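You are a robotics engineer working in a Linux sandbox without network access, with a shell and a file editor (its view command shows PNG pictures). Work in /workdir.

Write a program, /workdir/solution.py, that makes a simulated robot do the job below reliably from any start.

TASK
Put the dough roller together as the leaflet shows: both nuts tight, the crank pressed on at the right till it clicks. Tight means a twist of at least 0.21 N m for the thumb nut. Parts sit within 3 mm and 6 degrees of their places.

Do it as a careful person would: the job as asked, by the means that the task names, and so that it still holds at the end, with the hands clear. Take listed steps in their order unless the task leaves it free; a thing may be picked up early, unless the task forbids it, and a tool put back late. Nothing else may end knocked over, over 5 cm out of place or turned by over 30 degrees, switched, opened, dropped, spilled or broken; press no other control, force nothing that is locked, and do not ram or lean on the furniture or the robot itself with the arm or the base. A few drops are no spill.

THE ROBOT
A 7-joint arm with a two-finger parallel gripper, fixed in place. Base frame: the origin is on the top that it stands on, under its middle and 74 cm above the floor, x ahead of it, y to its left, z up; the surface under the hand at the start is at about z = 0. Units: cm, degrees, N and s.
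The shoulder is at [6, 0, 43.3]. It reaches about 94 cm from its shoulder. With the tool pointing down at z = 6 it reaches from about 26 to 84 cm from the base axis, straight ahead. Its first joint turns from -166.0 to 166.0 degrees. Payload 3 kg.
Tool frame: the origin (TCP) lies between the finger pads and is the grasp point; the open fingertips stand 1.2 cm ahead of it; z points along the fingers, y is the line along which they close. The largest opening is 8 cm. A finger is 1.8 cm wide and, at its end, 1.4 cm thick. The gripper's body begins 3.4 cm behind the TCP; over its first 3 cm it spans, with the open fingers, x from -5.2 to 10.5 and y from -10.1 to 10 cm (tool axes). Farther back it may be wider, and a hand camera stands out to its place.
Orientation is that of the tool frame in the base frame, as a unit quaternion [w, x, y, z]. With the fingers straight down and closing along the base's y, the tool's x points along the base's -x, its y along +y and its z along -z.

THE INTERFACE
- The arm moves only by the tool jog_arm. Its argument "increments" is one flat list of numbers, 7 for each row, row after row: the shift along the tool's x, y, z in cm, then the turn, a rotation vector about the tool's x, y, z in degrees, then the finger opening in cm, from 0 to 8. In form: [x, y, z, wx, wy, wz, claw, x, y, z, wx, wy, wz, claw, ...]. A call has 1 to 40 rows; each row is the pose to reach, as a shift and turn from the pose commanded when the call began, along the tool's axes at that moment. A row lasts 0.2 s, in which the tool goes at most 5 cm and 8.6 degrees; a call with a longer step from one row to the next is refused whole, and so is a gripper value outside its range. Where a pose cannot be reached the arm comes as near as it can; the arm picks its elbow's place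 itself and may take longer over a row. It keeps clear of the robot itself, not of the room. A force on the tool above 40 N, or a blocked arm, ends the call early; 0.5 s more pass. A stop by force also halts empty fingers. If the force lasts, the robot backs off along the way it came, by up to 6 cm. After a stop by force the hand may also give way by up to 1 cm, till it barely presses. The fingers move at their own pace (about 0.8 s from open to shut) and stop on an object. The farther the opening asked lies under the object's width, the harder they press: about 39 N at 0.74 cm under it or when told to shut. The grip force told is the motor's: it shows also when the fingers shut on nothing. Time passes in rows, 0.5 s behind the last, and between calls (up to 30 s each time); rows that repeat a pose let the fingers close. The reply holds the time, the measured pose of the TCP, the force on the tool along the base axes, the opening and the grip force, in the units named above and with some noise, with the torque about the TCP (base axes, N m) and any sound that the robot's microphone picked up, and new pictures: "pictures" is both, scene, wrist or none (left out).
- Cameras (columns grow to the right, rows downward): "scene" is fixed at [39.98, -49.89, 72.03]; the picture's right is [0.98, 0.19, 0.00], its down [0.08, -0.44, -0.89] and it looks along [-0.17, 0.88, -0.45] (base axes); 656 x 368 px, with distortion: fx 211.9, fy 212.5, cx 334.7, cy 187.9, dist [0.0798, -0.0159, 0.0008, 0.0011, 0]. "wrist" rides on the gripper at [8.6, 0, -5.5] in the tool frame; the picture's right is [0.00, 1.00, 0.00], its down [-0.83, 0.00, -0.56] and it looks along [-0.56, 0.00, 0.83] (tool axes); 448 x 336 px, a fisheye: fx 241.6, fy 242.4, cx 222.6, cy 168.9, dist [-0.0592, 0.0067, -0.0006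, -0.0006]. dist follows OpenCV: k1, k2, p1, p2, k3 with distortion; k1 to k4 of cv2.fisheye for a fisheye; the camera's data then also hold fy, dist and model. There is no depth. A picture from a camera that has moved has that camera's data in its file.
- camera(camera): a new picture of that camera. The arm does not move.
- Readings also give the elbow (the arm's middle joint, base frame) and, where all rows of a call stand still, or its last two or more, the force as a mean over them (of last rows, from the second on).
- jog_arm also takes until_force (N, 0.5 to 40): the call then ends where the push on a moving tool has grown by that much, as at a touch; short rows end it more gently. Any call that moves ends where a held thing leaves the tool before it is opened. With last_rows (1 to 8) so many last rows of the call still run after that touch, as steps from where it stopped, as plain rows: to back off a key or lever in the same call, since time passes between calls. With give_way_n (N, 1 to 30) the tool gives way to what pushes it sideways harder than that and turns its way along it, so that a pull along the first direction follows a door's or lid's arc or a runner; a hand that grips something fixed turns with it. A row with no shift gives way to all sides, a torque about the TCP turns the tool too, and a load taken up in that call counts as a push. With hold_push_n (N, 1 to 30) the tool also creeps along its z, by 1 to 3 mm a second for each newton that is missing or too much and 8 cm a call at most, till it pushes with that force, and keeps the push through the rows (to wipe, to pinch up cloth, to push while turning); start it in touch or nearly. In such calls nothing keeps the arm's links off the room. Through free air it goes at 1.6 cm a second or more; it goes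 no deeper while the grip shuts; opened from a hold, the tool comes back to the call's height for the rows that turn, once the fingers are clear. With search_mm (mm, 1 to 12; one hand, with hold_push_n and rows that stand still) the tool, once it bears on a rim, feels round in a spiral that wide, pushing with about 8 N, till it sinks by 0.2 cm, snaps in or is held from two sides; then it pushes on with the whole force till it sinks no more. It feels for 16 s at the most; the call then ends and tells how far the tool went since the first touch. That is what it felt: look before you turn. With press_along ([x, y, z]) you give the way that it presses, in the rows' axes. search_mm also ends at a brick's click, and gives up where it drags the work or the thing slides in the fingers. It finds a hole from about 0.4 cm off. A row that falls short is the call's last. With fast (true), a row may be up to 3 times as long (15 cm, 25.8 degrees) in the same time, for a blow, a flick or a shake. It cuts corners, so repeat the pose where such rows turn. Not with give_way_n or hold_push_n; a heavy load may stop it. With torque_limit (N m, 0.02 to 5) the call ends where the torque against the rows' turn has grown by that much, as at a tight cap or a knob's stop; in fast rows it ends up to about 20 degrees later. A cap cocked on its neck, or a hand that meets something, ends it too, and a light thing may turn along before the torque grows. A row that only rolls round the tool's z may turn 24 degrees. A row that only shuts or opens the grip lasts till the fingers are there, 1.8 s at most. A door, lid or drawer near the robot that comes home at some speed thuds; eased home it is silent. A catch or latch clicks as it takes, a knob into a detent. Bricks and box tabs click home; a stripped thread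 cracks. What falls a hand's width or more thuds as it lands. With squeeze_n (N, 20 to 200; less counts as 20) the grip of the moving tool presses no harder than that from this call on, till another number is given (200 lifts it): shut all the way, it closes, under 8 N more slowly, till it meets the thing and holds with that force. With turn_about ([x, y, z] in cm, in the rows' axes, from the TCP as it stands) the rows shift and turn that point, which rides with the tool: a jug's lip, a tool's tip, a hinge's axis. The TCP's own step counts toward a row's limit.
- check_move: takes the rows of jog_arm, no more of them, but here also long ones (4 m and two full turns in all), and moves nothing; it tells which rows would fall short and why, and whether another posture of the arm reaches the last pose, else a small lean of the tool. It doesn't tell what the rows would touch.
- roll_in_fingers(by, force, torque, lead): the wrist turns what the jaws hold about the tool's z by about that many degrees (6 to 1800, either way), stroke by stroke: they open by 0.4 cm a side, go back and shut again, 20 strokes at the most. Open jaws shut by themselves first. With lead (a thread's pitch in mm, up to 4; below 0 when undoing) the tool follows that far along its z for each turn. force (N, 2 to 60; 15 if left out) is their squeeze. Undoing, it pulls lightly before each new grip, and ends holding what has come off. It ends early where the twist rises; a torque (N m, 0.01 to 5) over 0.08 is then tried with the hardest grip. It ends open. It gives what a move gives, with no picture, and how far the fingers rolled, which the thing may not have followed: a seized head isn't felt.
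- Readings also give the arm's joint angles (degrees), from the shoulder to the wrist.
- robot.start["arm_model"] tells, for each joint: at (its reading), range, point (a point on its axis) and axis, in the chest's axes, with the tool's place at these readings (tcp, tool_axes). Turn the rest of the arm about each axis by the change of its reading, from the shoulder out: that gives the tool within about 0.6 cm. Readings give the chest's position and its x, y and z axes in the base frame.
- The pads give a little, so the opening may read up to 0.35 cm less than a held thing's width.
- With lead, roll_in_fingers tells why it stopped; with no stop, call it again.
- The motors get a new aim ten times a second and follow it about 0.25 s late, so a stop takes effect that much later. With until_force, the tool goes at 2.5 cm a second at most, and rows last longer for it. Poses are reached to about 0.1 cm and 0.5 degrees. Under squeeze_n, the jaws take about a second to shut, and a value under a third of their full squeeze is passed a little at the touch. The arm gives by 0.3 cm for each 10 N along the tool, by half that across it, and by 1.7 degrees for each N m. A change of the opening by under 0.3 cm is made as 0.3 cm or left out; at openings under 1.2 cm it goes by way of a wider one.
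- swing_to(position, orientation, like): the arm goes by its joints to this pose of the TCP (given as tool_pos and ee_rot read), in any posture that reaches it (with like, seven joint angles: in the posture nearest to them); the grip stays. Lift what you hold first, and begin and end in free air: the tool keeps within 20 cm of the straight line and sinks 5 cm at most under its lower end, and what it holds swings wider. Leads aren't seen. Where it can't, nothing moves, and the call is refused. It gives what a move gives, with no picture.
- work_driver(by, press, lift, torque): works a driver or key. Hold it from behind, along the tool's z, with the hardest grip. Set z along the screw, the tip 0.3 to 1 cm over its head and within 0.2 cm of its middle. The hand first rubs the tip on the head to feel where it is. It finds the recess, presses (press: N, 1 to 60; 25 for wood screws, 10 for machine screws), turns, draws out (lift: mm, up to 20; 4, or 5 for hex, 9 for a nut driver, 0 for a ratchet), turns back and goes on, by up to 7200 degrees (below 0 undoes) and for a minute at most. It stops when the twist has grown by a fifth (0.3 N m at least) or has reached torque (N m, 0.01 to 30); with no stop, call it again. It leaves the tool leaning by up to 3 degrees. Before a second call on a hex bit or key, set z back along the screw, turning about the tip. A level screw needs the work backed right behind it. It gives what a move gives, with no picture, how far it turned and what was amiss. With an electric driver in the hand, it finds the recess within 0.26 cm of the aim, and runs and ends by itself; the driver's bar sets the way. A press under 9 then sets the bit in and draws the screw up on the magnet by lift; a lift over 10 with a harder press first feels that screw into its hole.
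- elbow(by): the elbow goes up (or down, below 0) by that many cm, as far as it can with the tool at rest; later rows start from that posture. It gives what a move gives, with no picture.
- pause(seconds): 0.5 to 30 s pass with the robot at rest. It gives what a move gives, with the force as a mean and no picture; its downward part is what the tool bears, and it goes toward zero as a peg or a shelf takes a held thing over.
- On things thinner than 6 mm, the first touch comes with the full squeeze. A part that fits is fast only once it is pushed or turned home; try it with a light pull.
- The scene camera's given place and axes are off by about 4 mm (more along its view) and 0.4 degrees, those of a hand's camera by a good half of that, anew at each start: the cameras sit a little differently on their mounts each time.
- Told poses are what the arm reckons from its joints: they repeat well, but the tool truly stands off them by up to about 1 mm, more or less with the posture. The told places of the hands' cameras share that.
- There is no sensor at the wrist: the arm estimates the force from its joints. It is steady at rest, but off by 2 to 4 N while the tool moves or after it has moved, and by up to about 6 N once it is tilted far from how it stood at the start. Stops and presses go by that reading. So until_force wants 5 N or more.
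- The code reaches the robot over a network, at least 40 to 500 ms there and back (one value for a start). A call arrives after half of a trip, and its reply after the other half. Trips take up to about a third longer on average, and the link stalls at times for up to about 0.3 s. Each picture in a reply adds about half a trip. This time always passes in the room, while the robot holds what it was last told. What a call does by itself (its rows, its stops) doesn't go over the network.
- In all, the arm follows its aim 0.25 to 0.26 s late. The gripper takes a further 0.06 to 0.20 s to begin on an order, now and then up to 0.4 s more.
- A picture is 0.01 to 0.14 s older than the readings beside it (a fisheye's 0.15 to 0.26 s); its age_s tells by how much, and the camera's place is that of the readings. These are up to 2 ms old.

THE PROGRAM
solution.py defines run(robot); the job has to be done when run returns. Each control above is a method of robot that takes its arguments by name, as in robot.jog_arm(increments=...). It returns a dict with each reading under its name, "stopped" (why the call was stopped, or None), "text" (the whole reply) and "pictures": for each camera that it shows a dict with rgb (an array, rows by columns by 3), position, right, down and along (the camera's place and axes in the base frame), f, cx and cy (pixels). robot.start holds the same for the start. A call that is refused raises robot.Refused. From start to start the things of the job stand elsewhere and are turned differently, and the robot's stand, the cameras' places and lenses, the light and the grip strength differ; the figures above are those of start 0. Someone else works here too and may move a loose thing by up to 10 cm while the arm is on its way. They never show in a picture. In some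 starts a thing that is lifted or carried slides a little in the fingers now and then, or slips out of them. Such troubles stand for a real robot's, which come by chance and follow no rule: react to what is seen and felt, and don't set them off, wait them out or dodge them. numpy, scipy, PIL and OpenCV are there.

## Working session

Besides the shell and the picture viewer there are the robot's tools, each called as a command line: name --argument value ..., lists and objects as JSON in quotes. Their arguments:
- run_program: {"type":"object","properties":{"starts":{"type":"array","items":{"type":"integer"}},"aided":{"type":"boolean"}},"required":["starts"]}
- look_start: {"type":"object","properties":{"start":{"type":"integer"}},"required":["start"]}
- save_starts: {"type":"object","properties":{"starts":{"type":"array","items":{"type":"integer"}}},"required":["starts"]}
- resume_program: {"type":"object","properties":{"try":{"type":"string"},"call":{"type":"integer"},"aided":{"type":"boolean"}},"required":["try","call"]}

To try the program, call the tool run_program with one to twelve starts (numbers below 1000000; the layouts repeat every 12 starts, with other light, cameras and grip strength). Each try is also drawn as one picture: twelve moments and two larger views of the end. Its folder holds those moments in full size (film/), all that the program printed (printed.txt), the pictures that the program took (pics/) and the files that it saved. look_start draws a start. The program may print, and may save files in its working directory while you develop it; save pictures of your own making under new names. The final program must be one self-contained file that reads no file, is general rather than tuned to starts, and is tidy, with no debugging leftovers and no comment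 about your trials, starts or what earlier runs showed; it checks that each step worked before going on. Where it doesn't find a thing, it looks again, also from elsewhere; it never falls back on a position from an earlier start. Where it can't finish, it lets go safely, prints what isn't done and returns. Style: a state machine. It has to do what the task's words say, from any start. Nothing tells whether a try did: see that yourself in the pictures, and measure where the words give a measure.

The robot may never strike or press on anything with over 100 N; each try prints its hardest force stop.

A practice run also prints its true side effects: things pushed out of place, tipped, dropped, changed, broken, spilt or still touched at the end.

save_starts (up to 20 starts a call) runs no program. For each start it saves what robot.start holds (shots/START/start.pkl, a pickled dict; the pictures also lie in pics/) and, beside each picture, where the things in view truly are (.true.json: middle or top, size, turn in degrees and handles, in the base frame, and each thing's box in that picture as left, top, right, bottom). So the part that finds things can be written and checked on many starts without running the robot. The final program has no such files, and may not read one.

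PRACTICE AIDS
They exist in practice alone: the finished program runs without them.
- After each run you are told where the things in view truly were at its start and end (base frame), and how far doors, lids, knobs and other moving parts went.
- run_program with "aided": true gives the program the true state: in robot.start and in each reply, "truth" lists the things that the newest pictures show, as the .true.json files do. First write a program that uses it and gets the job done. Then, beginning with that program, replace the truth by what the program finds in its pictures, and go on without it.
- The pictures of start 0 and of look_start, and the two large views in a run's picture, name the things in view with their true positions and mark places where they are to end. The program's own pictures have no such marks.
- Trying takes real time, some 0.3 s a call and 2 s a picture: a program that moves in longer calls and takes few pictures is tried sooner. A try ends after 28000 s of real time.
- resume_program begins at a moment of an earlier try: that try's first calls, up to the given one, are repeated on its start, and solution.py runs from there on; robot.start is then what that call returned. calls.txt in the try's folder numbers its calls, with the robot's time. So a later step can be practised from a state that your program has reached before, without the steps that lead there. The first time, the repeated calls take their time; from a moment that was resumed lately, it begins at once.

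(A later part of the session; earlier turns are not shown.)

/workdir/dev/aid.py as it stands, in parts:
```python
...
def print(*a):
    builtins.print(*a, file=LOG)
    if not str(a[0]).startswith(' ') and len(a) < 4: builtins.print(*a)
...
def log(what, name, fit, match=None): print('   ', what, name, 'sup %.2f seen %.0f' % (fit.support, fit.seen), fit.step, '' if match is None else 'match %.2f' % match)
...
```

run_program --starts '[82,83,84,85,86,87,88,89,90,91,92,93]'

```text
start 82: the program ran to its end; ended at 1145 s after 392 calls; force stops 0; side effects: none; picture: runs/048_start82/film.png
truly, at the start (base frame, cm): roller base middle [40.9, -32.6, 6.5], turned -45.0 degrees; bearing block middle [22.3, -30.2, 1.9], turned -63.0 degrees; bearing block middle [18.1, -21.6, 1.9], turned -44.0 degrees; bearing block middle [50.8, -53.1, 1.9], turned -40.0 degrees; bearing block middle [54.7, -55.2, 1.9], turned -55.0 degrees; plain roller middle [23.5, -12.1, 2.3], turned 30.0 degrees; drive roller middle [31.1, -8.8, 2.3], turned -150.0 degrees; dough shelf middle [20.6, -40.3, 3.1], turned -36.0 degrees; top block middle [56.0, -37.1, 0.8], turned -42.0 degrees; dough shelf middle [34.5, -50.4, 3.1], turned -76.0 degrees; top block middle [51.0, -45.7, 0.8], turned -43.0 degrees; tie bar middle [69.2, -45.0, 0.4], turned -57.0 degrees; thumb nut middle [64.3, -51.2, 0.8], turned -40.0 degrees; thumb nut middle [59.3, -64.4, 0.8], turned -84.0 degrees; roller crank middle [47.1, -63.4, 1.1], turned 54.0 degrees
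truly, at the end (base frame, cm): roller base middle [40.9, -32.6, 6.5], turned -45.0 degrees; bearing block middle [35.1, -26.9, 3.2], turned 134.0 degrees; bearing block middle [46.5, -38.4, 3.2], turned -45.0 degrees; bearing block middle [35.1, -26.8, 6.9], turned -45.0 degrees; bearing block middle [46.6, -38.4, 6.9], turned 135.0 degrees; plain roller middle [40.9, -32.7, 4.4], turned 45.0 degrees; drive roller middle [41.6, -33.3, 8.1], turned -135.0 degrees; dough shelf middle [44.1, -29.3, 4.5], turned 135.0 degrees; top block middle [35.1, -26.9, 9.6], turned -45.0 degrees; dough shelf middle [37.5, -35.9, 4.5], turned -45.0 degrees; top block middle [46.6, -38.4, 9.6], turned 135.0 degrees; tie bar middle [42.2, -31.3, 10.8], turned 135.0 degrees; thumb nut middle [47.9, -37.0, 12.0], turned 12.0 degrees; thumb nut middle [36.5, -25.5, 12.0], turned -3.0 degrees; roller crank middle [49.6, -41.3, 5.3], turned 50.0 degrees; roller leaflet middle [61.6, -13.9, 13.3], turned -43.0 degrees
The dough roller is put together: both nuts are tight and the crank has clicked on.

start 83: the program ran to its end; ended at 1190 s after 426 calls; force stops 0; side effects: none; picture: runs/048_start83/film.png
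truly, at the start (base frame, cm): roller base middle [51.8, 2.2, 6.5], turned 9.0 degrees; bearing block middle [38.3, -3.7, 1.9], turned 4.0 degrees; bearing block middle [32.4, -7.4, 1.9], turned -28.0 degrees; bearing block middle [68.1, -0.1, 1.9], turned 13.0 degrees; bearing block middle [74.7, -0.4, 1.9], turned 32.0 degrees; plain roller middle [28.4, 7.3, 2.3], turned 93.0 degrees; drive roller middle [29.0, 15.6, 2.3], turned -87.0 degrees; dough shelf middle [43.7, -13.8, 3.1], turned -29.0 degrees; top block middle [70.8, 8.5, 0.8], turned -25.0 degrees; dough shelf middle [69.7, -11.5, 3.1], turned -5.0 degrees; top block middle [81.3, -1.0, 0.8], turned 33.0 degrees; tie bar middle [85.1, 17.7, 0.4], turned -15.0 degrees; thumb nut middle [82.4, 8.1, 0.8], turned 35.0 degrees; thumb nut middle [88.8, -2.0, 0.8], turned -25.0 degrees; roller crank middle [85.2, -11.5, 1.1], turned 97.0 degrees
truly, at the end (base frame, cm): roller base middle [51.8, 2.2, 6.5], turned 9.0 degrees; bearing block middle [43.8, 0.9, 6.9], turned 9.0 degrees; bearing block middle [59.9, 3.4, 6.9], turned 9.0 degrees; bearing block middle [43.8, 0.9, 3.2], turned 9.0 degrees; plain roller middle [51.9, 2.2, 4.4], turned 99.0 degrees; drive roller middle [52.7, 2.4, 8.1], turned -81.0 degrees; dough shelf middle [51.0, 6.9, 4.5], turned 9.0 degrees; top block middle [59.9, 3.4, 9.6], turned -171.0 degrees; dough shelf middle [52.6, -2.5, 4.5], turned -171.0 degrees; top block middle [43.8, 0.9, 9.6], turned 9.0 degrees; tie bar middle [51.6, 4.0, 10.8], turned -171.0 degrees; thumb nut middle [59.5, 5.3, 12.0], turned -67.0 degrees; thumb nut middle [43.5, 2.9, 12.0], turned 83.0 degrees; roller crank middle [63.9, 4.2, 5.3], turned 99.0 degrees; roller leaflet middle [49.9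, 32.2, 13.3], turned 2.0 degrees; roller rest middle [28.2, 11.5, 0.8], turned 3.0 degrees
Trouble in 'approach': the thumb nut is not where it was
The dough roller is put together: both nuts are tight and the crank has clicked on.

start 84: the program ran to its end; ended at 1389 s after 519 calls; force stops 0; side effects: none; picture: runs/048_start84/film.png
truly, at the start (base frame, cm): roller base middle [47.9, 14.9, 6.5], turned -3.0 degrees; bearing block middle [27.1, 5.9, 1.9], turned 10.0 degrees; bearing block middle [19.7, -0.2, 1.9], turned 22.0 degrees; bearing block middle [60.8, 7.8, 1.9], turned 12.0 degrees; bearing block middle [67.8, 9.7, 1.9], turned -18.0 degrees; plain roller middle [22.0, 17.3, 2.3], turned 72.0 degrees; drive roller middle [25.5, 24.8, 2.3], turned -108.0 degrees; dough shelf middle [40.0, -6.1, 3.1], turned 0.0 degrees; top block middle [62.3, 16.7, 0.8], turned -10.0 degrees; dough shelf middle [55.9, -2.5, 3.1], turned -13.0 degrees; top block middle [69.0, 17.3, 0.8], turned -22.0 degrees; tie bar middle [72.3, 25.9, 0.4], turned 18.0 degrees; thumb nut middle [83.2, 11.9, 0.8], turned -1.0 degrees; thumb nut middle [76.5, 12.7, 0.8], turned 16.0 degrees; roller crank middle [73.0, -4.5, 1.1], turned 115.0 degrees; roller leaflet middle [43.2, 43.5, 13.3], turned 4.0 degrees
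truly, at the end (base frame, cm): roller base middle [47.9, 14.9, 6.5], turned -3.0 degrees; bearing block middle [39.7, 15.3, 3.2], turned -3.0 degrees; bearing block middle [56.0, 14.5, 6.9], turned -3.0 degrees; bearing block middle [39.8, 15.3, 6.9], turned 177.0 degrees; bearing block middle [56.0, 14.5, 3.2], turned 177.0 degrees; plain roller middle [47.8, 14.9, 4.4], turned 87.0 degrees; drive roller middle [48.9, 14.9, 8.1], turned -93.0 degrees; dough shelf middle [48.1, 19.6, 4.5], turned -3.0 degrees; top block middle [39.8, 15.4, 9.6], turned 177.0 degrees; dough shelf middle [47.6, 10.2, 4.5], turned -3.0 degrees; top block middle [56.0, 14.5, 9.6], turned 176.0 degrees; tie bar middle [48.0, 16.8, 10.8], turned -3.0 degrees; thumb nut middle [39.9, 17.2, 12.0], turned -169.0 degrees; thumb nut middle [56.1, 16.4, 12.0], turned -35.0 degrees; roller crank middle [60.2, 14.2, 5.3], turned -94.0 degrees; roller leaflet middle [43.2, 43.5, 13.3], turned 4.0 degrees
Trouble in 'carry': stopped in row 5: the held thing left the tool; the commanded pose is now the measured one
Trouble in 'grasp': stopped in row 8: the held thing left the tool; the commanded pose is now the measured one
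Trouble in 'grasp': stopped in row 6: the held thing left the tool; the commanded pose is now the measured one
The dough roller is put together: both nuts are tight and the crank has clicked on.

start 85: the program ran to its end; ended at 1134 s after 391 calls; force stops 1, the hardest at 40 N; side effects: none; picture: runs/048_start85/film.png
truly, at the start (base frame, cm): roller base middle [40.4, -38.3, 6.5], turned -49.0 degrees; bearing block middle [20.3, -31.1, 1.9], turned -24.0 degrees; bearing block middle [20.6, -22.6, 1.9], turned -79.0 degrees; bearing block middle [50.4, -51.6, 1.9], turned -34.0 degrees; bearing block middle [43.1, -63.7, 1.9], turned -52.0 degrees; plain roller middle [29.8, -18.7, 2.3], turned 50.0 degrees; drive roller middle [35.8, -13.0, 2.3], turned -130.0 degrees; dough shelf middle [24.7, -46.2, 3.1], turned -40.0 degrees; top block middle [60.6, -39.3, 0.8], turned -49.0 degrees; dough shelf middle [34.7, -57.3, 3.1], turned -47.0 degrees; top block middle [52.3, -60.3, 0.8], turned -54.0 degrees; tie bar middle [70.5, -51.2, 0.4], turned -43.0 degrees; thumb nut middle [59.4, -61.2, 0.8], turned -74.0 degrees; thumb nut middle [69.9, -43.3, 0.8], turned -41.0 degrees; roller crank middle [49.7, -70.2, 1.1], turned 29.0 degrees; roller leaflet middle [66.0, -17.7, 13.3], turned -49.0 degrees
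truly, at the end (base frame, cm): roller base middle [40.4, -38.3, 6.5], turned -50.0 degrees; bearing block middle [35.1, -32.1, 3.2], turned -49.0 degrees; bearing block middle [45.7, -44.5, 6.9], turned -50.0 degrees; bearing block middle [45.7, -44.5, 3.2], turned -50.0 degrees; bearing block middle [35.2, -32.1, 6.9], turned 130.0 degrees; plain roller middle [40.5, -38.3, 4.4], turned 41.0 degrees; drive roller middle [41.1, -39.0, 8.1], turned -140.0 degrees; dough shelf middle [43.9, -35.3, 4.5], turned -49.0 degrees; top block middle [35.1, -32.2, 9.6], turned 130.0 degrees; dough shelf middle [36.8, -41.4, 4.5], turned 131.0 degrees; top block middle [45.6, -44.5, 9.6], turned -51.0 degrees; tie bar middle [41.8, -37.1, 10.8], turned 130.0 degrees; thumb nut middle [36.6, -30.9, 12.0], turned 64.0 degrees; thumb nut middle [47.1, -43.2, 12.0], turned 8.0 degrees; roller crank middle [48.6, -47.5, 5.4], turned 40.0 degrees; roller rest middle [32.4, -15.5, 0.8], turned -40.0 degrees
The dough roller is put together: both nuts are tight and the crank has clicked on.

start 86: the program ran to its end; ended at 1343 s after 485 calls; force stops 0; side effects: none; picture: runs/048_start86/film.png
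truly, at the start (base frame, cm): roller base middle [41.3, -34.6, 6.5], turned -65.0 degrees; bearing block middle [27.8, -27.3, 1.9], turned -32.0 degrees; bearing block middle [20.0, -21.4, 1.9], turned -74.0 degrees; bearing block middle [48.1, -53.5, 1.9], turned -17.0 degrees; bearing block middle [55.4, -57.8, 1.9], turned -48.0 degrees; plain roller middle [24.7, -11.1, 2.3], turned 31.0 degrees; drive roller middle [32.3, -7.7, 2.3], turned -149.0 degrees; dough shelf middle [18.8, -41.7, 3.1], turned -50.0 degrees; top block middle [59.4, -41.2, 0.8], turned -76.0 degrees; dough shelf middle [38.2, -55.8, 3.1], turned -59.0 degrees; top block middle [56.2, -48.6, 0.8], turned -60.0 degrees; tie bar middle [71.4, -49.9, 0.4], turned -49.0 degrees; thumb nut middle [62.8, -61.3, 0.8], turned -37.0 degrees; thumb nut middle [63.7, -53.8, 0.8], turned -71.0 degrees; roller crank middle [46.3, -66.6, 1.1], turned 45.0 degrees
truly, at the end (base frame, cm): roller base middle [41.3, -34.6, 6.5], turned -65.0 degrees; bearing block middle [44.7, -42.0, 3.2], turned -65.0 degrees; bearing block middle [37.9, -27.3, 3.2], turned -65.0 degrees; bearing block middle [38.0, -27.3, 6.9], turned 115.0 degrees; bearing block middle [44.8, -42.0, 6.9], turned 115.0 degrees; plain roller middle [41.3, -34.6, 4.4], turned 25.0 degrees; drive roller middle [41.8, -35.5, 8.1], turned -155.0 degrees; dough shelf middle [45.5, -32.7, 4.5], turned 114.0 degrees; top block middle [38.0, -27.3, 9.6], turned -65.0 degrees; dough shelf middle [37.1, -36.6, 4.5], turned -65.0 degrees; top block middle [44.8, -42.0, 9.6], turned 115.0 degrees; tie bar middle [43.1, -33.9, 10.8], turned -66.0 degrees; thumb nut middle [39.7, -26.5, 12.0], turned 148.0 degrees; thumb nut middle [46.4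, -41.2, 12.0], turned -6.0 degrees; roller crank middle [46.5, -45.8, 5.3], turned -156.0 degrees; roller rest middle [28.2, -9.0, 0.8], turned -59.0 degrees
Trouble in 'carry': the held thing left the tool; the commanded pose is now the measured one
Trouble in 'carry': the held thing left the tool; the commanded pose is now the measured one
The dough roller is put together: both nuts are tight and the crank has clicked on.

start 87: the program ran to its end; ended at 1196 s after 411 calls; force stops 0; side effects: none; picture: runs/048_start87/film.png
truly, at the start (base frame, cm): roller base middle [40.9, -34.1, 6.5], turned -22.0 degrees; bearing block middle [23.7, -28.2, 1.9], turned -35.0 degrees; bearing block middle [16.0, -27.5, 1.9], turned -16.0 degrees; bearing block middle [48.8, -49.5, 1.9], turned -31.0 degrees; bearing block middle [49.4, -56.2, 1.9], turned -40.0 degrees; plain roller middle [21.5, -13.0, 2.3], turned 38.0 degrees; drive roller middle [28.5, -8.8, 2.3], turned -142.0 degrees; dough shelf middle [20.8, -43.2, 3.1], turned -49.0 degrees; top block middle [58.4, -40.2, 0.8], turned -65.0 degrees; dough shelf middle [37.5, -57.9, 3.1], turned -34.0 degrees; top block middle [56.8, -50.6, 0.8], turned -42.0 degrees; tie bar middle [73.9, -46.3, 0.4], turned -44.0 degrees; thumb nut middle [65.4, -51.6, 0.8], turned -60.0 degrees; thumb nut middle [62.6, -60.7, 0.8], turned -79.0 degrees; roller crank middle [54.2, -65.9, 1.1], turned 52.0 degrees; roller leaflet middle [60.5, -13.0, 13.3], turned -49.0 degrees
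truly, at the end (base frame, cm): roller base middle [40.9, -34.1, 6.5], turned -22.0 degrees; bearing block middle [48.5, -37.2, 6.9], turned -22.0 degrees; bearing block middle [33.4, -31.2, 6.9], turned -22.0 degrees; bearing block middle [33.4, -31.1, 3.2], turned -22.0 degrees; bearing block middle [48.5, -37.2, 3.2], turned -22.0 degrees; plain roller middle [41.0, -34.2, 4.4], turned 69.0 degrees; drive roller middle [41.9, -34.5, 8.1], turned -112.0 degrees; dough shelf middle [39.2, -38.6, 4.5], turned 158.0 degrees; top block middle [48.5, -37.2, 9.6], turned -22.0 degrees; dough shelf middle [42.7, -29.8, 4.5], turned -22.0 degrees; top block middle [33.4, -31.2, 9.6], turned -22.0 degrees; tie bar middle [41.6, -32.4, 10.8], turned 158.0 degrees; thumb nut middle [49.1, -35.4, 12.0], turned -74.0 degrees; thumb nut middle [34.1, -29.3, 12.0], turned 33.0 degrees; roller crank middle [52.4, -38.6, 5.3], turned 69.0 degrees; roller leaflet middle [60.5, -13.0, 13.3], turned -49.0 degrees
The dough roller is put together: both nuts are tight and the crank has clicked on.

start 88: the program ran to its end; ended at 1207 s after 392 calls; force stops 0; side effects: none; picture: runs/048_start88/film.png
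truly, at the start (base frame, cm): roller base middle [42.6, -35.9, 6.5], turned -60.0 degrees; bearing block middle [30.3, -27.2, 1.9], turned -63.0 degrees; bearing block middle [17.1, -32.1, 1.9], turned -33.0 degrees; bearing block middle [44.3, -57.5, 1.9], turned -26.0 degrees; bearing block middle [49.0, -50.6, 1.9], turned -62.0 degrees; plain roller middle [26.2, -11.0, 2.3], turned 52.0 degrees; drive roller middle [32.0, -5.1, 2.3], turned -128.0 degrees; dough shelf middle [22.9, -44.5, 3.1], turned -45.0 degrees; top block middle [59.4, -45.4, 0.8], turned -74.0 degrees; dough shelf middle [34.8, -53.2, 3.1], turned -47.0 degrees; top block middle [61.9, -56.5, 0.8], turned -49.0 degrees; tie bar middle [63.6, -35.5, 0.4], turned -43.0 degrees; thumb nut middle [57.3, -64.6, 0.8], turned -39.0 degrees; thumb nut middle [66.9, -47.8, 0.8], turned -41.0 degrees; roller crank middle [48.3, -67.5, 1.1], turned 48.0 degrees
truly, at the end (base frame, cm): roller base middle [42.6, -35.9, 6.5], turned -60.0 degrees; bearing block middle [46.7, -43.0, 3.2], turned -60.0 degrees; bearing block middle [38.5, -28.9, 3.2], turned 120.0 degrees; bearing block middle [46.7, -43.0, 6.9], turned 120.0 degrees; bearing block middle [38.6, -28.9, 6.9], turned -60.0 degrees; plain roller middle [42.6, -35.9, 4.4], turned -150.0 degrees; drive roller middle [43.1, -36.7, 8.1], turned -150.0 degrees; dough shelf middle [46.7, -33.6, 4.5], turned 120.0 degrees; top block middle [46.7, -43.0, 9.6], turned 120.0 degrees; dough shelf middle [38.6, -38.3, 4.5], turned -60.0 degrees; top block middle [38.5, -28.9, 9.6], turned -61.0 degrees; tie bar middle [44.3, -35.0, 10.8], turned -60.0 degrees; thumb nut middle [40.2, -28.0, 12.0], turned 31.0 degrees; thumb nut middle [48.3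, -42.0, 12.0], turned 93.0 degrees; roller crank middle [48.8, -46.6, 5.3], turned 30.0 degrees; roller leaflet middle [61.4, -10.1, 13.3], turned -43.0 degrees
The dough roller is put together: both nuts are tight and the crank has clicked on.

start 89: the program ran to its end; ended at 1159 s after 410 calls; force stops 0; side effects: none; picture: runs/048_start89/film.png
truly, at the start (base frame, cm): roller base middle [52.8, 3.6, 6.5], turned 28.0 degrees; bearing block middle [36.2, -4.3, 1.9], turned -22.0 degrees; bearing block middle [29.8, -6.9, 1.9], turned 28.0 degrees; bearing block middle [70.9, -1.9, 1.9], turned -14.0 degrees; bearing block middle [77.9, -0.2, 1.9], turned 14.0 degrees; plain roller middle [24.1, 6.2, 2.3], turned 80.0 degrees; drive roller middle [26.5, 14.1, 2.3], turned -100.0 degrees; dough shelf middle [42.3, -14.1, 3.1], turned -6.0 degrees; top block middle [73.3, 6.9, 0.8], turned 8.0 degrees; dough shelf middle [65.6, -16.1, 3.1], turned 2.0 degrees; top block middle [78.4, 7.7, 0.8], turned 13.0 degrees; tie bar middle [77.5, 13.9, 0.4], turned 3.0 degrees; thumb nut middle [90.1, 0.8, 0.8], turned -6.0 degrees; thumb nut middle [84.3, -4.9, 0.8], turned 3.0 degrees; roller crank middle [85.4, -13.4, 1.1], turned 102.0 degrees; roller rest middle [24.8, 10.2, 0.8], turned -10.0 degrees
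truly, at the end (base frame, cm): roller base middle [52.8, 3.6, 6.5], turned 28.0 degrees; bearing block middle [59.9, 7.5, 6.9], turned -152.0 degrees; bearing block middle [45.7, -0.2, 6.9], turned 28.0 degrees; bearing block middle [45.6, -0.1, 3.2], turned 28.0 degrees; plain roller middle [52.8, 3.8, 4.4], turned 119.0 degrees; drive roller middle [53.6, 4.2, 8.1], turned -62.0 degrees; dough shelf middle [55.0, -0.5, 4.5], turned -152.0 degrees; top block middle [59.9, 7.5, 9.6], turned -153.0 degrees; dough shelf middle [50.6, 7.8, 4.5], turned 28.0 degrees; top block middle [45.6, -0.1, 9.6], turned 28.0 degrees; tie bar middle [51.9, 5.3, 10.8], turned -152.0 degrees; thumb nut middle [44.7, 1.5, 12.0], turned 0.0 degrees; thumb nut middle [59.0, 9.2, 12.0], turned -47.0 degrees; roller crank middle [63.5, 9.7, 5.3], turned 119.0 degrees; roller leaflet middle [59.8, 33.9, 13.3], turned 7.0 degrees; roller rest middle [24.8, 10.3, 0.8], turned -10.0 degrees
The dough roller is put together: both nuts are tight and the crank has clicked on.

start 90: the program ran to its end; ended at 1045 s after 375 calls; force stops 0; side effects: none; picture: runs/048_start90/film.png
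truly, at the start (base frame, cm): roller base middle [41.7, -32.6, 6.5], turned -44.0 degrees; bearing block middle [24.9, -26.9, 1.9], turned -42.0 degrees; bearing block middle [16.7, -20.4, 1.9], turned -48.0 degrees; bearing block middle [43.5, -50.0, 1.9], turned -37.0 degrees; bearing block middle [52.7, -53.2, 1.9], turned -65.0 degrees; plain roller middle [25.3, -11.2, 2.3], turned 33.0 degrees; drive roller middle [32.7, -7.6, 2.3], turned -147.0 degrees; dough shelf middle [20.2, -37.2, 3.1], turned -27.0 degrees; top block middle [49.3, -44.8, 0.8], turned -63.0 degrees; dough shelf middle [31.0, -48.7, 3.1], turned -50.0 degrees; top block middle [59.0, -53.7, 0.8], turned -56.0 degrees; tie bar middle [65.3, -45.9, 0.4], turned -45.0 degrees; thumb nut middle [51.8, -66.4, 0.8], turned -42.0 degrees; thumb nut middle [54.9, -62.1, 0.8], turned -32.0 degrees; roller crank middle [43.7, -60.2, 1.1], turned 84.0 degrees
truly, at the end (base frame, cm): roller base middle [41.7, -32.6, 6.5], turned -44.0 degrees; bearing block middle [35.8, -27.0, 6.9], turned -44.0 degrees; bearing block middle [47.5, -38.2, 3.2], turned -44.0 degrees; bearing block middle [47.5, -38.2, 6.9], turned -44.0 degrees; bearing block middle [35.8, -26.9, 3.2], turned -44.0 degrees; plain roller middle [41.7, -32.6, 4.4], turned 46.0 degrees; drive roller middle [42.4, -33.3, 8.1], turned -134.0 degrees; dough shelf middle [45.0, -29.2, 4.5], turned 136.0 degrees; top block middle [35.8, -27.0, 9.6], turned -44.0 degrees; dough shelf middle [38.4, -36.0, 4.5], turned -44.0 degrees; top block middle [47.6, -38.2, 9.6], turned -44.0 degrees; tie bar middle [43.0, -31.2, 10.8], turned -44.0 degrees; thumb nut middle [37.2, -25.6, 12.0], turned 59.0 degrees; thumb nut middle [48.8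, -36.9, 12.0], turned -4.0 degrees; roller crank middle [50.5, -41.2, 5.3], turned -134.0 degrees; roller rest middle [28.8, -9.0, 0.8], turned -57.0 degrees
The dough roller is put together: both nuts are tight and the crank has clicked on.

start 91: the program ran to its end; ended at 1135 s after 405 calls; force stops 1, the hardest at 40 N; side effects: none; picture: runs/048_start91/film.png
truly, at the start (base frame, cm): roller base middle [41.2, -33.9, 6.5], turned -44.0 degrees; bearing block middle [25.8, -27.8, 1.9], turned -26.0 degrees; bearing block middle [21.4, -22.5, 1.9], turned -24.0 degrees; bearing block middle [48.5, -55.5, 1.9], turned -22.0 degrees; bearing block middle [50.3, -45.4, 1.9], turned -53.0 degrees; plain roller middle [24.2, -12.4, 2.3], turned 61.0 degrees; drive roller middle [29.0, -5.7, 2.3], turned -119.0 degrees; dough shelf middle [19.6, -37.1, 3.1], turned -51.0 degrees; top block middle [53.7, -48.5, 0.8], turned -49.0 degrees; dough shelf middle [35.8, -48.6, 3.1], turned -34.0 degrees; top block middle [56.1, -39.2, 0.8], turned -55.0 degrees; tie bar middle [69.0, -46.5, 0.4], turned -48.0 degrees; thumb nut middle [57.8, -60.9, 0.8], turned -24.0 degrees; thumb nut middle [58.8, -54.0, 0.8], turned -18.0 degrees; roller crank middle [49.6, -64.7, 1.1], turned 44.0 degrees
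truly, at the end (base frame, cm): roller base middle [41.2, -33.9, 6.5], turned -44.0 degrees; bearing block middle [47.1, -39.6, 3.2], turned -44.0 degrees; bearing block middle [35.3, -28.3, 6.9], turned -44.0 degrees; bearing block middle [47.1, -39.6, 6.9], turned 136.0 degrees; bearing block middle [35.4, -28.3, 3.2], turned 136.0 degrees; plain roller middle [41.3, -33.9, 4.4], turned 46.0 degrees; drive roller middle [41.9, -34.6, 8.1], turned -134.0 degrees; dough shelf middle [44.5, -30.6, 4.5], turned -42.0 degrees; top block middle [47.1, -39.6, 9.6], turned -44.0 degrees; dough shelf middle [38.0, -37.3, 4.5], turned -44.0 degrees; top block middle [35.4, -28.3, 9.6], turned -44.0 degrees; tie bar middle [42.6, -32.6, 10.8], turned 136.0 degrees; thumb nut middle [36.7, -26.9, 12.0], turned -131.0 degrees; thumb nut middle [48.4, -38.2, 12.0], turned 11.0 degrees; roller crank middle [50.3, -42.3, 5.3], turned 46.0 degrees; roller leaflet middle [65.0, -19.5, 13.3], turned -36.0 degrees
The dough roller is put together: both nuts are tight and the crank has clicked on.

start 92: the program ran to its end; ended at 1260 s after 476 calls; force stops 0; side effects: none; picture: runs/048_start92/film.png
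truly, at the start (base frame, cm): roller base middle [40.9, -36.3, 6.5], turned -41.0 degrees; bearing block middle [29.3, -24.7, 1.9], turned -16.0 degrees; bearing block middle [16.3, -26.7, 1.9], turned -57.0 degrees; bearing block middle [49.2, -53.2, 1.9], turned -42.0 degrees; bearing block middle [45.1, -64.1, 1.9], turned -47.0 degrees; plain roller middle [22.5, -10.9, 2.3], turned 18.0 degrees; drive roller middle [30.6, -9.3, 2.3], turned -162.0 degrees; dough shelf middle [19.9, -42.8, 3.1], turned -44.0 degrees; top block middle [56.9, -31.6, 0.8], turned -31.0 degrees; dough shelf middle [37.8, -55.0, 3.1], turned -26.0 degrees; top block middle [56.7, -40.9, 0.8], turned -74.0 degrees; tie bar middle [72.7, -44.2, 0.4], turned -42.0 degrees; thumb nut middle [62.3, -62.3, 0.8], turned -36.0 degrees; thumb nut middle [56.8, -53.1, 0.8], turned -7.0 degrees; roller crank middle [49.2, -70.3, 1.1], turned 42.0 degrees; roller rest middle [26.4, -9.6, 0.8], turned -72.0 degrees
truly, at the end (base frame, cm): roller base middle [40.9, -36.3, 6.5], turned -41.0 degrees; bearing block middle [47.1, -41.6, 6.9], turned -41.0 degrees; bearing block middle [47.1, -41.6, 3.2], turned -42.0 degrees; bearing block middle [34.8, -31.0, 7.0], turned -41.0 degrees; bearing block middle [34.8, -31.0, 3.3], turned -41.0 degrees; plain roller middle [40.9, -36.4, 4.4], turned 49.0 degrees; drive roller middle [41.8, -37.0, 8.1], turned 50.0 degrees; dough shelf middle [37.9, -39.9, 4.5], turned -41.0 degrees; top block middle [47.0, -41.6, 9.6], turned 139.0 degrees; dough shelf middle [44.1, -32.8, 4.5], turned -41.0 degrees; top block middle [34.8, -31.0, 9.6], turned -41.0 degrees; tie bar middle [42.2, -34.9, 10.8], turned 139.0 degrees; thumb nut middle [66.9,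 -68.9, 0.8], turned -41.0 degrees; thumb nut middle [48.3, -40.2, 12.0], turned 25.0 degrees; roller crank middle [49.2, -70.3, 1.1], turned 42.0 degrees; roller leaflet middle [61.0, -11.0, 13.3], turned -48.0 degrees
Trouble in 'grasp': the bearing block has left the fingers
Trouble in 'approach': the thumb nut is not where it was
Trouble in 'choose': no thumb nut is in reach
Trouble in 'choose': no thumb nut is in reach
Trouble in 'choose': no thumb nut is in reach
Trouble in 'choose': no thumb nut is in reach
Trouble in 'choose': no thumb nut is in reach
Trouble in 'choose': no thumb nut is in reach
Trouble in 'choose': no thumb nut is in reach
Trouble in 'choose': no thumb nut is in reach
Not done: left thumb nut, crank

start 93: the program ran to its end; ended at 1124 s after 373 calls; force stops 0; side effects: none; picture: runs/048_start93/film.png
truly, at the start (base frame, cm): roller base middle [29.1, 40.9, 6.5], turned 72.0 degrees; bearing block middle [21.2, 25.8, 1.9], turned 70.0 degrees; bearing block middle [24.0, 16.4, 1.9], turned 51.0 degrees; bearing block middle [44.6, 49.3, 1.9], turned 44.0 degrees; bearing block middle [49.8, 54.8, 1.9], turned 64.0 degrees; plain roller middle [8.5, 28.0, 2.3], turned 144.0 degrees; drive roller middle [2.4, 33.6, 2.3], turned -36.0 degrees; dough shelf middle [34.4, 20.6, 3.1], turned 48.0 degrees; top block middle [38.8, 58.8, 0.8], turned 67.0 degrees; dough shelf middle [53.0, 40.8, 3.1], turned 61.0 degrees; top block middle [45.7, 62.6, 0.8], turned 39.0 degrees; tie bar middle [44.3, 71.9, 0.4], turned 51.0 degrees; thumb nut middle [59.4, 64.2, 0.8], turned 31.0 degrees; thumb nut middle [53.1, 59.3, 0.8], turned 49.0 degrees; roller crank middle [63.4, 50.1, 1.1], turned 113.0 degrees
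truly, at the end (base frame, cm): roller base middle [29.1, 40.9, 6.5], turned 72.0 degrees; bearing block middle [26.6, 33.2, 6.9], turned 72.0 degrees; bearing block middle [31.7, 48.6, 6.9], turned 72.0 degrees; bearing block middle [26.6, 33.2, 3.2], turned -109.0 degrees; bearing block middle [31.6, 48.7, 3.2], turned -108.0 degrees; plain roller middle [29.1, 41.0, 4.4], turned -18.0 degrees; drive roller middle [29.4, 41.8, 8.1], turned -18.0 degrees; dough shelf middle [33.5, 39.4, 4.5], turned 72.0 degrees; top block middle [31.7, 48.6, 9.6], turned -108.0 degrees; dough shelf middle [24.7, 42.4, 4.5], turned -108.0 degrees; top block middle [26.6, 33.2, 9.6], turned -108.0 degrees; tie bar middle [27.4, 41.5, 10.8], turned -108.0 degrees; thumb nut middle [24.8, 33.8, 12.0], turned 145.0 degrees; thumb nut middle [29.8, 49.2, 12.0], turned -16.0 degrees; roller crank middle [32.8, 52.6, 5.3], turned 162.0 degrees; roller leaflet middle [7.5, 60.8, 13.3], turned 46.0 degrees
The dough roller is put together: both nuts are tight and the crank has clicked on.
```

```bash
cd /workdir && grep -l "in reach" runs/0{39,41,45,46,48}_*/log.txt; grep -h "Not done" runs/0{39,41,45,48}_*/log.txt; grep -c "not where it was" runs/0{39,41,45,46,48}_*/log.txt | grep -v ":0" | wc -l; grep -h "not where it was" runs/0{39,41,45,46,48}_*/log.txt | sort | uniq -c; grep -n "thumb nut" runs/048_start92/log.txt | cut -c1-200 | head -30; grep -h twists runs/048_*/log.txt | cut -c1-150
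```

```text
runs/039_start41/log.txt
runs/041_start50/log.txt
runs/041_start54/log.txt
runs/046_start70/log.txt
runs/046_start71/log.txt
runs/046_start73/log.txt
runs/046_start77/log.txt
runs/048_start92/log.txt
Not done: tie bar, right thumb nut, left thumb nut, crank
Not done: right thumb nut, left thumb nut, crank
Not done: left thumb nut, crank
Not done: left thumb nut, crank
Not done: tie bar, right thumb nut, left thumb nut, crank
Not done: left thumb nut, crank
8
      8 Trouble in 'align': the base is not where it was
      2 Trouble in 'approach': the crank is not where it was
      1 Trouble in 'approach': the dough shelf is not where it was
      3 Trouble in 'approach': the thumb nut is not where it was
      1 Trouble in 'approach': the tie bar is not where it was
15:    found thumb nut 2.73 [ 56.47 -52.83   0.8 ] yaw -17 [-0.  0.  1.]
16:    found thumb nut 2.70 [ 61.74 -62.04   0.8 ] yaw -17 [-0.  0.  1.]
40:    locate thumb nut sup 0.95 seen 61 [ 0.39 -0.16  0.    0.    0.    0.  ] match 0.95
41:    locate thumb nut sup 0.91 seen 18 [ 0.47 -0.17  0.    0.    0.   -0.  ] match 0.86
166:    locate thumb nut sup 0.95 seen 41 [ 0. -0.  0.  0.  0. -0.] match 0.92
167:    locate thumb nut sup 0.96 seen 13 [ 0.13 -0.04  0.    0.    0.   -0.  ] match 0.85
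185:    locate thumb nut sup 0.90 seen 69 [ 0.01 -0.01  0.   -0.   -0.   -0.  ] match 0.91
186:    locate thumb nut sup 0.81 seen 29 [ 0.  0. -0. -0. -0. -0.] match 0.92
309:right thumb nut fin r78 w 2.92 [-0.    0.    1.45] lean 0 cam+0 short 0.0 cost 0.2 0.0 0.0
311:    locate thumb nut sup 0.83 seen 55 [ 0.07  0.04 -0.    0.   -0.   -0.  ] match 0.80
312:    flips thumb nut [23.77  6.1 ]
325:    verify thumb nut sup 0.92 seen 70 [ 0.03  0.06  0.01 -0.17  0.01  0.  ] match 0.83
346:left thumb nut fin r88 w 2.92 [-0.   -0.    1.74] lean 32 cam-1 short 0.0 cost 0.9 1.0 0.0
348:    locate thumb nut sup 0.01 seen 62 [-0.02 -0.01 -0.    0.   -0.   -0.  ] match -0.00
349:Trouble in 'approach': the thumb nut is not where it was
358:    found thumb nut 2.67 [ 67.01 -68.94   0.8 ] yaw -17 [-0.  0.  1.]
369:    locate thumb nut sup 0.92 seen 150 [-0.06  0.11 -0.    0.    0.    0.  ] match 0.94
373:    flips thumb nut [74.49 49.39]
374:Trouble in 'choose': no thumb nut is in reach
383:    locate thumb nut sup 0.95 seen 16 [ 0.   -0.08  0.    0.    0.   -0.  ] match 0.89
386:Trouble in 'choose': no thumb nut is in reach
395:    locate thumb nut sup 0.95 seen 16 [ 0.01 -0.02  0.    0.    0.   -0.  ] match 0.89
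398:Trouble in 'choose': no thumb nut is in reach
407:    locate thumb nut sup 0.95 seen 16 [ 0.01 -0.    0.    0.    0.   -0.  ] match 0.89
410:Trouble in 'choose': no thumb nut is in reach
419:    locate thumb nut sup 0.94 seen 16 [-0.    0.01 -0.    0.    0.    0.  ] match 0.89
422:Trouble in 'choose': no thumb nut is in reach
431:    locate thumb nut sup 0.95 seen 16 [-0.01  0.01 -0.    0.    0.    0.  ] match 0.89
434:Trouble in 'choose': no thumb nut is in reach
443:    locate thumb nut sup 0.93 seen 16 [ 0.   -0.01  0.    0.    0.   -0.  ] match 0.89
    twists 0.05 [ 0.19  0.23  0.29  0.45  0.39  0.38  0.32  0.31  0.29  0.27  0.22  0.04  0.01 -0.07  0.    0.23  0.35  0.35  0.28  0.27]
    twists -0.02 [0.18 0.31 0.29 0.31 0.4  0.5  0.6 ]
    twists -0.04 [0.23 0.28 0.42 0.44 0.35 0.53]
    twists -0.11 [0.42 0.55 0.41]
    twists 0.04 [0.3  0.44 0.41 0.34 0.51]
    twists 0.08 [0.4  0.47 0.46]
    twists 0.05 [0.34 0.42 0.49 0.68]
    twists -0.03 [0.3  0.42 0.44 0.4 ]
    twists -0.05 [0.46 0.22 0.31 0.44 0.46 0.47]
    twists -0.06 [0.39 0.44 0.48]
    twists 0.18 [0.35 0.31 0.21 0.34 0.51 0.49]
    twists 0.09 [0.43 0.5  0.46]
    twists -0.1 [0.46 0.5  0.4 ]
    twists -0.12 [0.49 0.58 0.57]
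    twists 0.02 [0.29 0.33 0.27 0.41 0.53 0.44]
    twists 0.03 [0.29 0.29 0.42 0.31 0.53 0.55]
    twists 0.05 [0.44 0.61 0.57]
    twists 0.1 [0.43 0.58 0.55]
    twists 0.05 [0.43 0.4  0.43 0.42 0.46]
    twists 0.09 [ 0.33  0.33  0.39  0.44  0.35  0.45  0.32  0.33  0.3   0.17  0.2  -0.04 -0.03  0.21  0.3   0.38  0.43  0.32  0.24  0.12]
    twists -0.08 [0.37 0.47 0.38 0.53]
    twists 0.09 [0.26 0.53 0.51]
    twists 0.14 [0.31 0.64 0.36]
```

View /workdir/runs/048_start92/film.png

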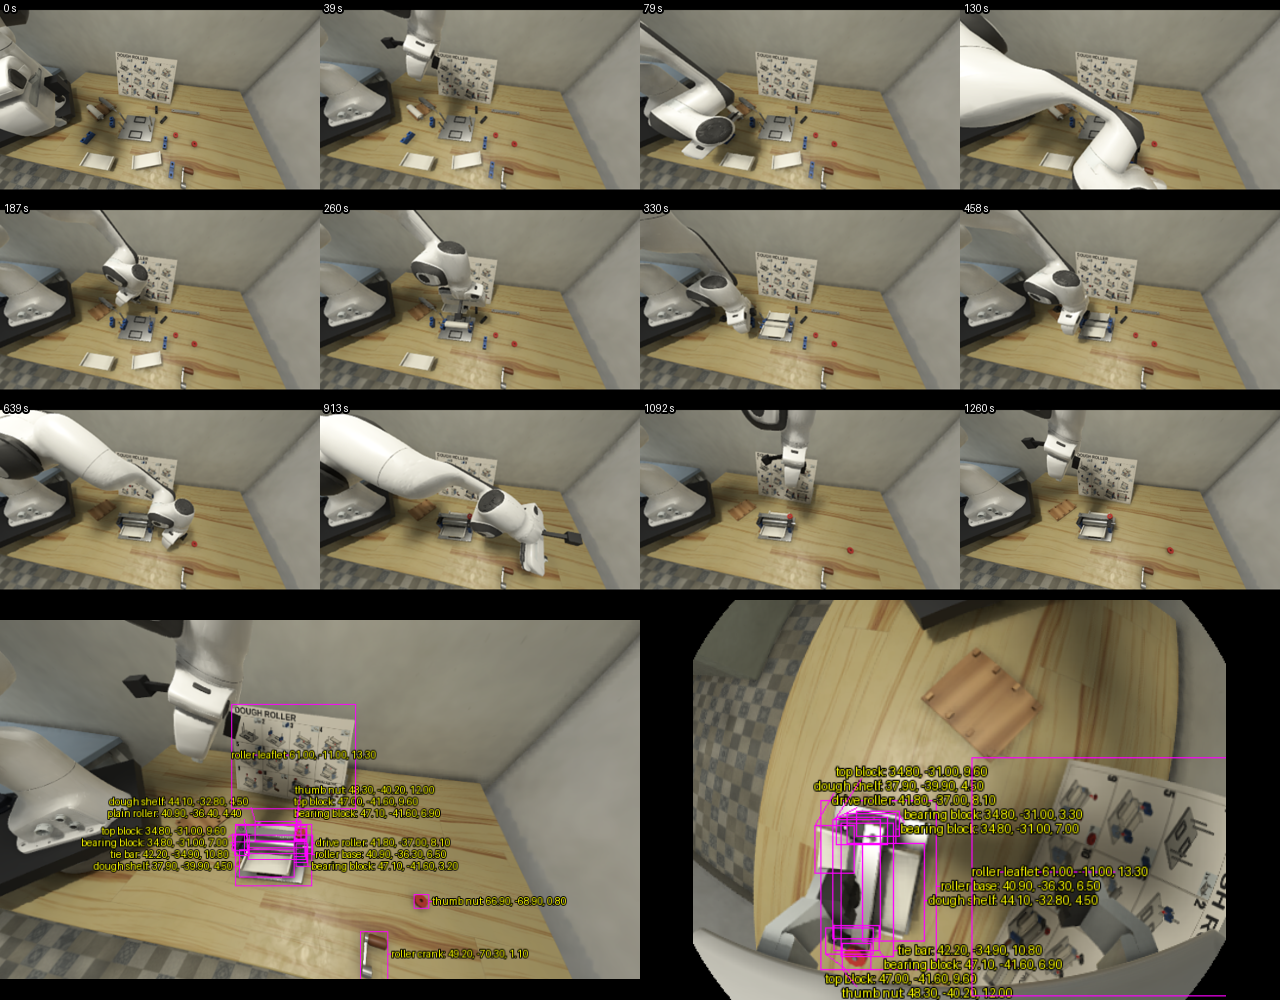

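```bash
cd /workdir && for f in $(grep -l "Not done" runs/0{39,41,45,48}_*/log.txt); do echo $f; grep -E "^(Trouble|Not done)" $f | uniq -c | cut -c1-150 | head -8; grep -E "found (thumb nut|tie bar)" $f | cut -c1-100; done; echo; for s in 85 91; do grep -n -B3 -A2 -E "force|40 N" runs/048_start$s/moves.txt | grep -i -B3 -A2 -E "above|40 N|over" | cut -c1-230 | head -14; done; grep -h heard runs/048_*/log.txt | sort | uniq -c
```

```text
runs/039_start38/log.txt
      1 Not done: tie bar, right thumb nut, left thumb nut, crank
    found thumb nut 2.66 [ 63.14 -53.38   0.8 ] yaw -17 [-0.  0.  1.]
    found thumb nut 2.62 [ 62.17 -60.83   0.8 ] yaw -17 [-0.  0.  1.]
    found tie bar 2.39 [ 70.85 -49.61   0.4 ] yaw 130 [ 0. -0.  1.]
runs/039_start39/log.txt
      1 Trouble in 'grasp': the fingers did not shut on the dough shelf as they should
      1 Trouble in 'grasp': stopped in row 12: the held thing left the tool; the commanded pose is now the measured one
      1 Trouble in 'verify': the right thumb nut is not in its place
      3 Trouble in 'insert': the right thumb nut does not go in
      1 Trouble in 'carry': stopped in row 3: the force on the tool changed by as much as was asked; the commanded pose now lies on the row's line, as
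      4 Trouble in 'insert': the right thumb nut does not go in
      1 Not done: right thumb nut, left thumb nut, crank
    found thumb nut 2.74 [ 65.32 -51.1    0.8 ] yaw -17 [-0.  0.  1.]
    found thumb nut 2.70 [ 62.5  -60.16   0.8 ] yaw -17 [-0.  0.  1.]
    found tie bar 2.36 [ 73.84 -45.78   0.4 ] yaw 136 [ 0. -0.  1.]
runs/039_start41/log.txt
      1 Trouble in 'grasp': stopped in row 6: the held thing left the tool; the commanded pose is now the measured one
      1 Trouble in 'grasp': the fingers did not shut on the thumb nut as they should
      8 Trouble in 'choose': no thumb nut is in reach
      1 Not done: left thumb nut, crank
    found thumb nut 2.63 [89.84  0.3   0.8 ] yaw -17 [-0. -0.  1.]
    found thumb nut 2.62 [84.1  -5.16  0.8 ] yaw -17 [-0. -0.  1.]
    found tie bar 2.41 [77.47 13.53  0.4 ] yaw 3 [-0. -0.  1.]
    found thumb nut 2.71 [95.96 -3.18  0.8 ] yaw -17 [-0. -0.  1.]
runs/041_start50/log.txt
      1 Trouble in 'drag': the fingers did not meet the tie bar as they should
      1 Trouble in 'approach': the thumb nut is not where it was
      9 Trouble in 'choose': no thumb nut is in reach
      1 Not done: left thumb nut, crank
    found thumb nut 2.71 [ 63.5  -53.54   0.8 ] yaw -17 [-0.  0.  1.]
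    found thumb nut 2.67 [ 62.62 -61.05   0.8 ] yaw -17 [-0.  0.  1.]
    found tie bar 2.48 [ 71.21 -49.73   0.4 ] yaw 130 [ 0. -0.  1.]
runs/041_start54/log.txt
      1 Trouble in 'grasp': the fingers did not shut on the tie bar as they should
      8 Trouble in 'choose': no tie bar is in reach
      1 Not done: tie bar, right thumb nut, left thumb nut, crank
    found thumb nut 2.62 [ 55.05 -62.05   0.8 ] yaw -17 [-0.  0.  1.]
    found thumb nut 2.55 [ 51.88 -66.41   0.8 ] yaw -17 [-0.  0.  1.]
    found tie bar 2.34 [ 65.4  -45.99   0.4 ] yaw 135 [0. 0. 1.]
    found tie bar 2.36 [ 56.27 -47.7    0.4 ] yaw 131 [ 0. -0.  1.]
runs/048_start92/log.txt
      1 Trouble in 'grasp': the bearing block has left the fingers
      1 Trouble in 'approach': the thumb nut is not where it was
      8 Trouble in 'choose': no thumb nut is in reach
      1 Not done: left thumb nut, crank
    found thumb nut 2.73 [ 56.47 -52.83   0.8 ] yaw -17 [-0.  0.  1.]
    found thumb nut 2.70 [ 61.74 -62.04   0.8 ] yaw -17 [-0.  0.  1.]
    found tie bar 2.45 [ 72.29 -44.07   0.4 ] yaw 138 [ 0. -0.  1.]
    found thumb nut 2.67 [ 67.01 -68.94   0.8 ] yaw -17 [-0.  0.  1.]

68:68 t=153.4 jog_arm {'until_force': 10} [ 33.65 -33.54  16.7 ] F [-0.3  0.3 -0.3] T [-0.02 -0.25  0.08] w 1.76 27.7  
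69:69 t=156.9 jog_arm {'until_force': 7} [ 33.67 -33.54  13.91] F [ 1.2  0.2 -3.5] T [-0.14  0.08  0.05] w 1.76 27.9  stopped in row 15: the force on the tool changed by as much as was asked; the commanded pose now lies on the row
70-70 t=157.7 jog_arm {'pictures': 'wrist'} [ 33.67 -33.54  13.92] F [ 1.2  0.4 -3.4] T [-0.15  0.07  0.05] w 1.76 28.1  
71:71 t=168.7 jog_arm {'hold_push_n': 6, 'search_mm': 4, 'press_along': [-0.003063699161929392, -0.0032555550781363206, 0.9999900075043645]} [ 33.68 -33.51   6.89] F [-2.2  2.8  0.8] T [-0.33 -0.24 -0.11] w 1.76 27.9  stopped in r
72:72 t=169.9 jog_arm {'until_force': 7} [ 33.69 -33.49   7.58] F [-0.1  0.7 -3.3] T [-0.2  -0.03 -0.12] w 1.76 28.1  
73-73 t=171.1 jog_arm {} [ 33.69 -33.49   7.57] F [-0.1  0.7 -2.9] T [-0.21 -0.04 -0.13] w 2.37 0.1  
48:48 t=111.3 jog_arm {'until_force': 10} [ 45.7  -40.95  16.7 ] F [-1.1 -1.8 -0.4] T [ 0.23 -0.06  0.09] w 1.76 36.7  
49:49 t=114.8 jog_arm {'until_force': 7} [ 45.72 -40.88  13.92] F [0.2 0.8 0.5] T [ 0.1  -0.1   0.05] w 1.76 36.0  stopped in row 14: the force on the tool changed by as much as was asked; the commanded pose now lies on the row's 
50-50 t=115.6 jog_arm {'pictures': 'wrist'} [ 45.69 -40.89  13.89] F [ 0.   0.2 -1.1] T [ 0.1  -0.08  0.08] w 1.76 35.6  
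51:51 t=122.7 jog_arm {'hold_push_n': 6, 'search_mm': 4, 'press_along': [-0.20429635422969558, -0.0027303522154357857, 0.9789052787809626]} [ 45.67 -40.86   6.81] F [-0.6 -1.6 -0.1] T [ 0.15 -0.01  0.04] w 1.76 36.2  stopped in ro
52:52 t=123.9 jog_arm {'until_force': 7} [ 45.7  -40.84   7.54] F [ 0.2 -0.9 -1.2] T [0.23 0.07 0.02] w 1.76 36.4  
53-53 t=125.1 jog_arm {} [ 45.7  -40.84   7.54] F [ 0.2 -0.8 -1.1] T [0.23 0.06 0.02] w 2.35 0.0  
     11     heard snap
```

```bash
cd /workdir && python - <<'EOF'
import re,glob,numpy as np
# how the "someone" moves are distributed: first found vs later found of the same kind
for f in sorted(glob.glob('runs/0[34][0-9]_*/log.txt')):
    t=open(f).read()
    if "approach': the" in t:
        L=t.split('\n')
        for i,l in enumerate(L):
            if "Trouble in 'approach': the" in l:
                pl=[x for x in L[:i] if ' fin ' in x or 'STG' in x or 'DRAG' in x][-1]
                fo=[x for x in L[i:] if 'found' in x][:1]
                print(f[5:16], pl[:40], '|', fo[0][:70] if fo else None)
EOF
```

```text
032_start23 rear shelf fin r46 w 0.54 [6.11 0.   6.0 |     found dough shelf 2.20 [ 48.79 -14.4    3.05] yaw -28 [-0. -0.  1.
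037_start28 rear shelf fin r64 w 0.54 [-6.11  0.     | None
037_start28 rear shelf fin r64 w 0.54 [-6.11  0.     | None
037_start28 rear shelf fin r64 w 0.54 [-6.11  0.     | None
037_start28 rear shelf fin r64 w 0.54 [-6.11  0.     | None
037_start28 rear shelf fin r63 w 0.54 [-6.11  0.     | None
037_start28 rear shelf fin r63 w 0.54 [-6.11  0.     | None
037_start28 rear shelf fin r64 w 0.54 [-6.11  0.     | None
038_start29 left upper bearing block fin r64 w 5.8 [ |     found leaflet 1.55 [60.01 33.97 12.86] yaw 7 [-0.    0.81  0.59]
038_start29 left upper bearing block fin r64 w 5.8 [ |     found leaflet 1.55 [59.98 33.99 12.86] yaw 7 [-0.    0.81  0.59]
038_start31 drive roller fin r40 w 3.5 [0.  0.  0.3] |     found roller rest 1.33 [26.06 -9.08  0.8 ] yaw 150 [0. 0. 1.]
038_start31 drive roller fin r40 w 3.5 [0.  0.  0.3] |     found roller rest 1.32 [26.08 -9.05  0.8 ] yaw 150 [ 0. -0.  1.]
038_start31 drive roller fin r40 w 3.5 [0.  0.  0.3] |     found roller rest 1.31 [26.09 -9.05  0.8 ] yaw 150 [0. 0. 1.]
038_start31 drive roller fin r40 w 3.5 [0.  0.  0.3] |     found roller rest 1.34 [26.06 -9.06  0.8 ] yaw 150 [0. 0. 1.]
038_start31 drive roller fin r40 w 3.5 [0.  0.  0.3] |     found roller rest 1.33 [26.07 -9.06  0.8 ] yaw 150 [0. 0. 1.]
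038_start31 drive roller fin r40 w 3.5 [0.  0.  0.3] |     found roller rest 1.33 [26.05 -9.05  0.8 ] yaw 150 [0. 0. 1.]
038_start31 drive roller fin r40 w 3.5 [0.  0.  0.3] |     found roller rest 1.34 [26.08 -9.01  0.8 ] yaw 150 [ 0. -0.  1.]
038_start31 drive roller fin r40 w 3.5 [0.  0.  0.3] | None
039_start34 rear shelf fin r45 w 0.54 [-6.11  0.     |     found dough shelf 2.29 [ 26.18 -35.44   3.04] yaw -47 [0. 0. 1.]
041_start50 right thumb nut fin r83 w 2.92 [-0.    0 | None
041_start56 tie bar fin r85 w 2.2 [ 0.   -0.    1.74 |     found tie bar 2.47 [ 65.42 -39.58   0.4 ] yaw 137 [ 0. -0.  1.]
045_start68 crank STG askew 0>0 to [ 29. -52.] r86 w |     found crank 1.61 [ 49.26 -70.13   1.09] yaw -47 [-0.  0.  1.]
046_start80 crank STG askew 0>0 to [ 29. -52.] r86 w |     found crank 1.63 [ 49.08 -70.09   1.09] yaw -47 [-0. -0.  1.]
048_start83 right thumb nut fin r83 w 2.92 [-0.   -0 |     found thumb nut 2.76 [76.59 10.7   0.8 ] yaw -17 [-0. -0.  1.]
048_start92 left thumb nut fin r88 w 2.92 [-0.   -0. |     found thumb nut 2.67 [ 67.01 -68.94   0.8 ] yaw -17 [-0.  0.  1.]
```

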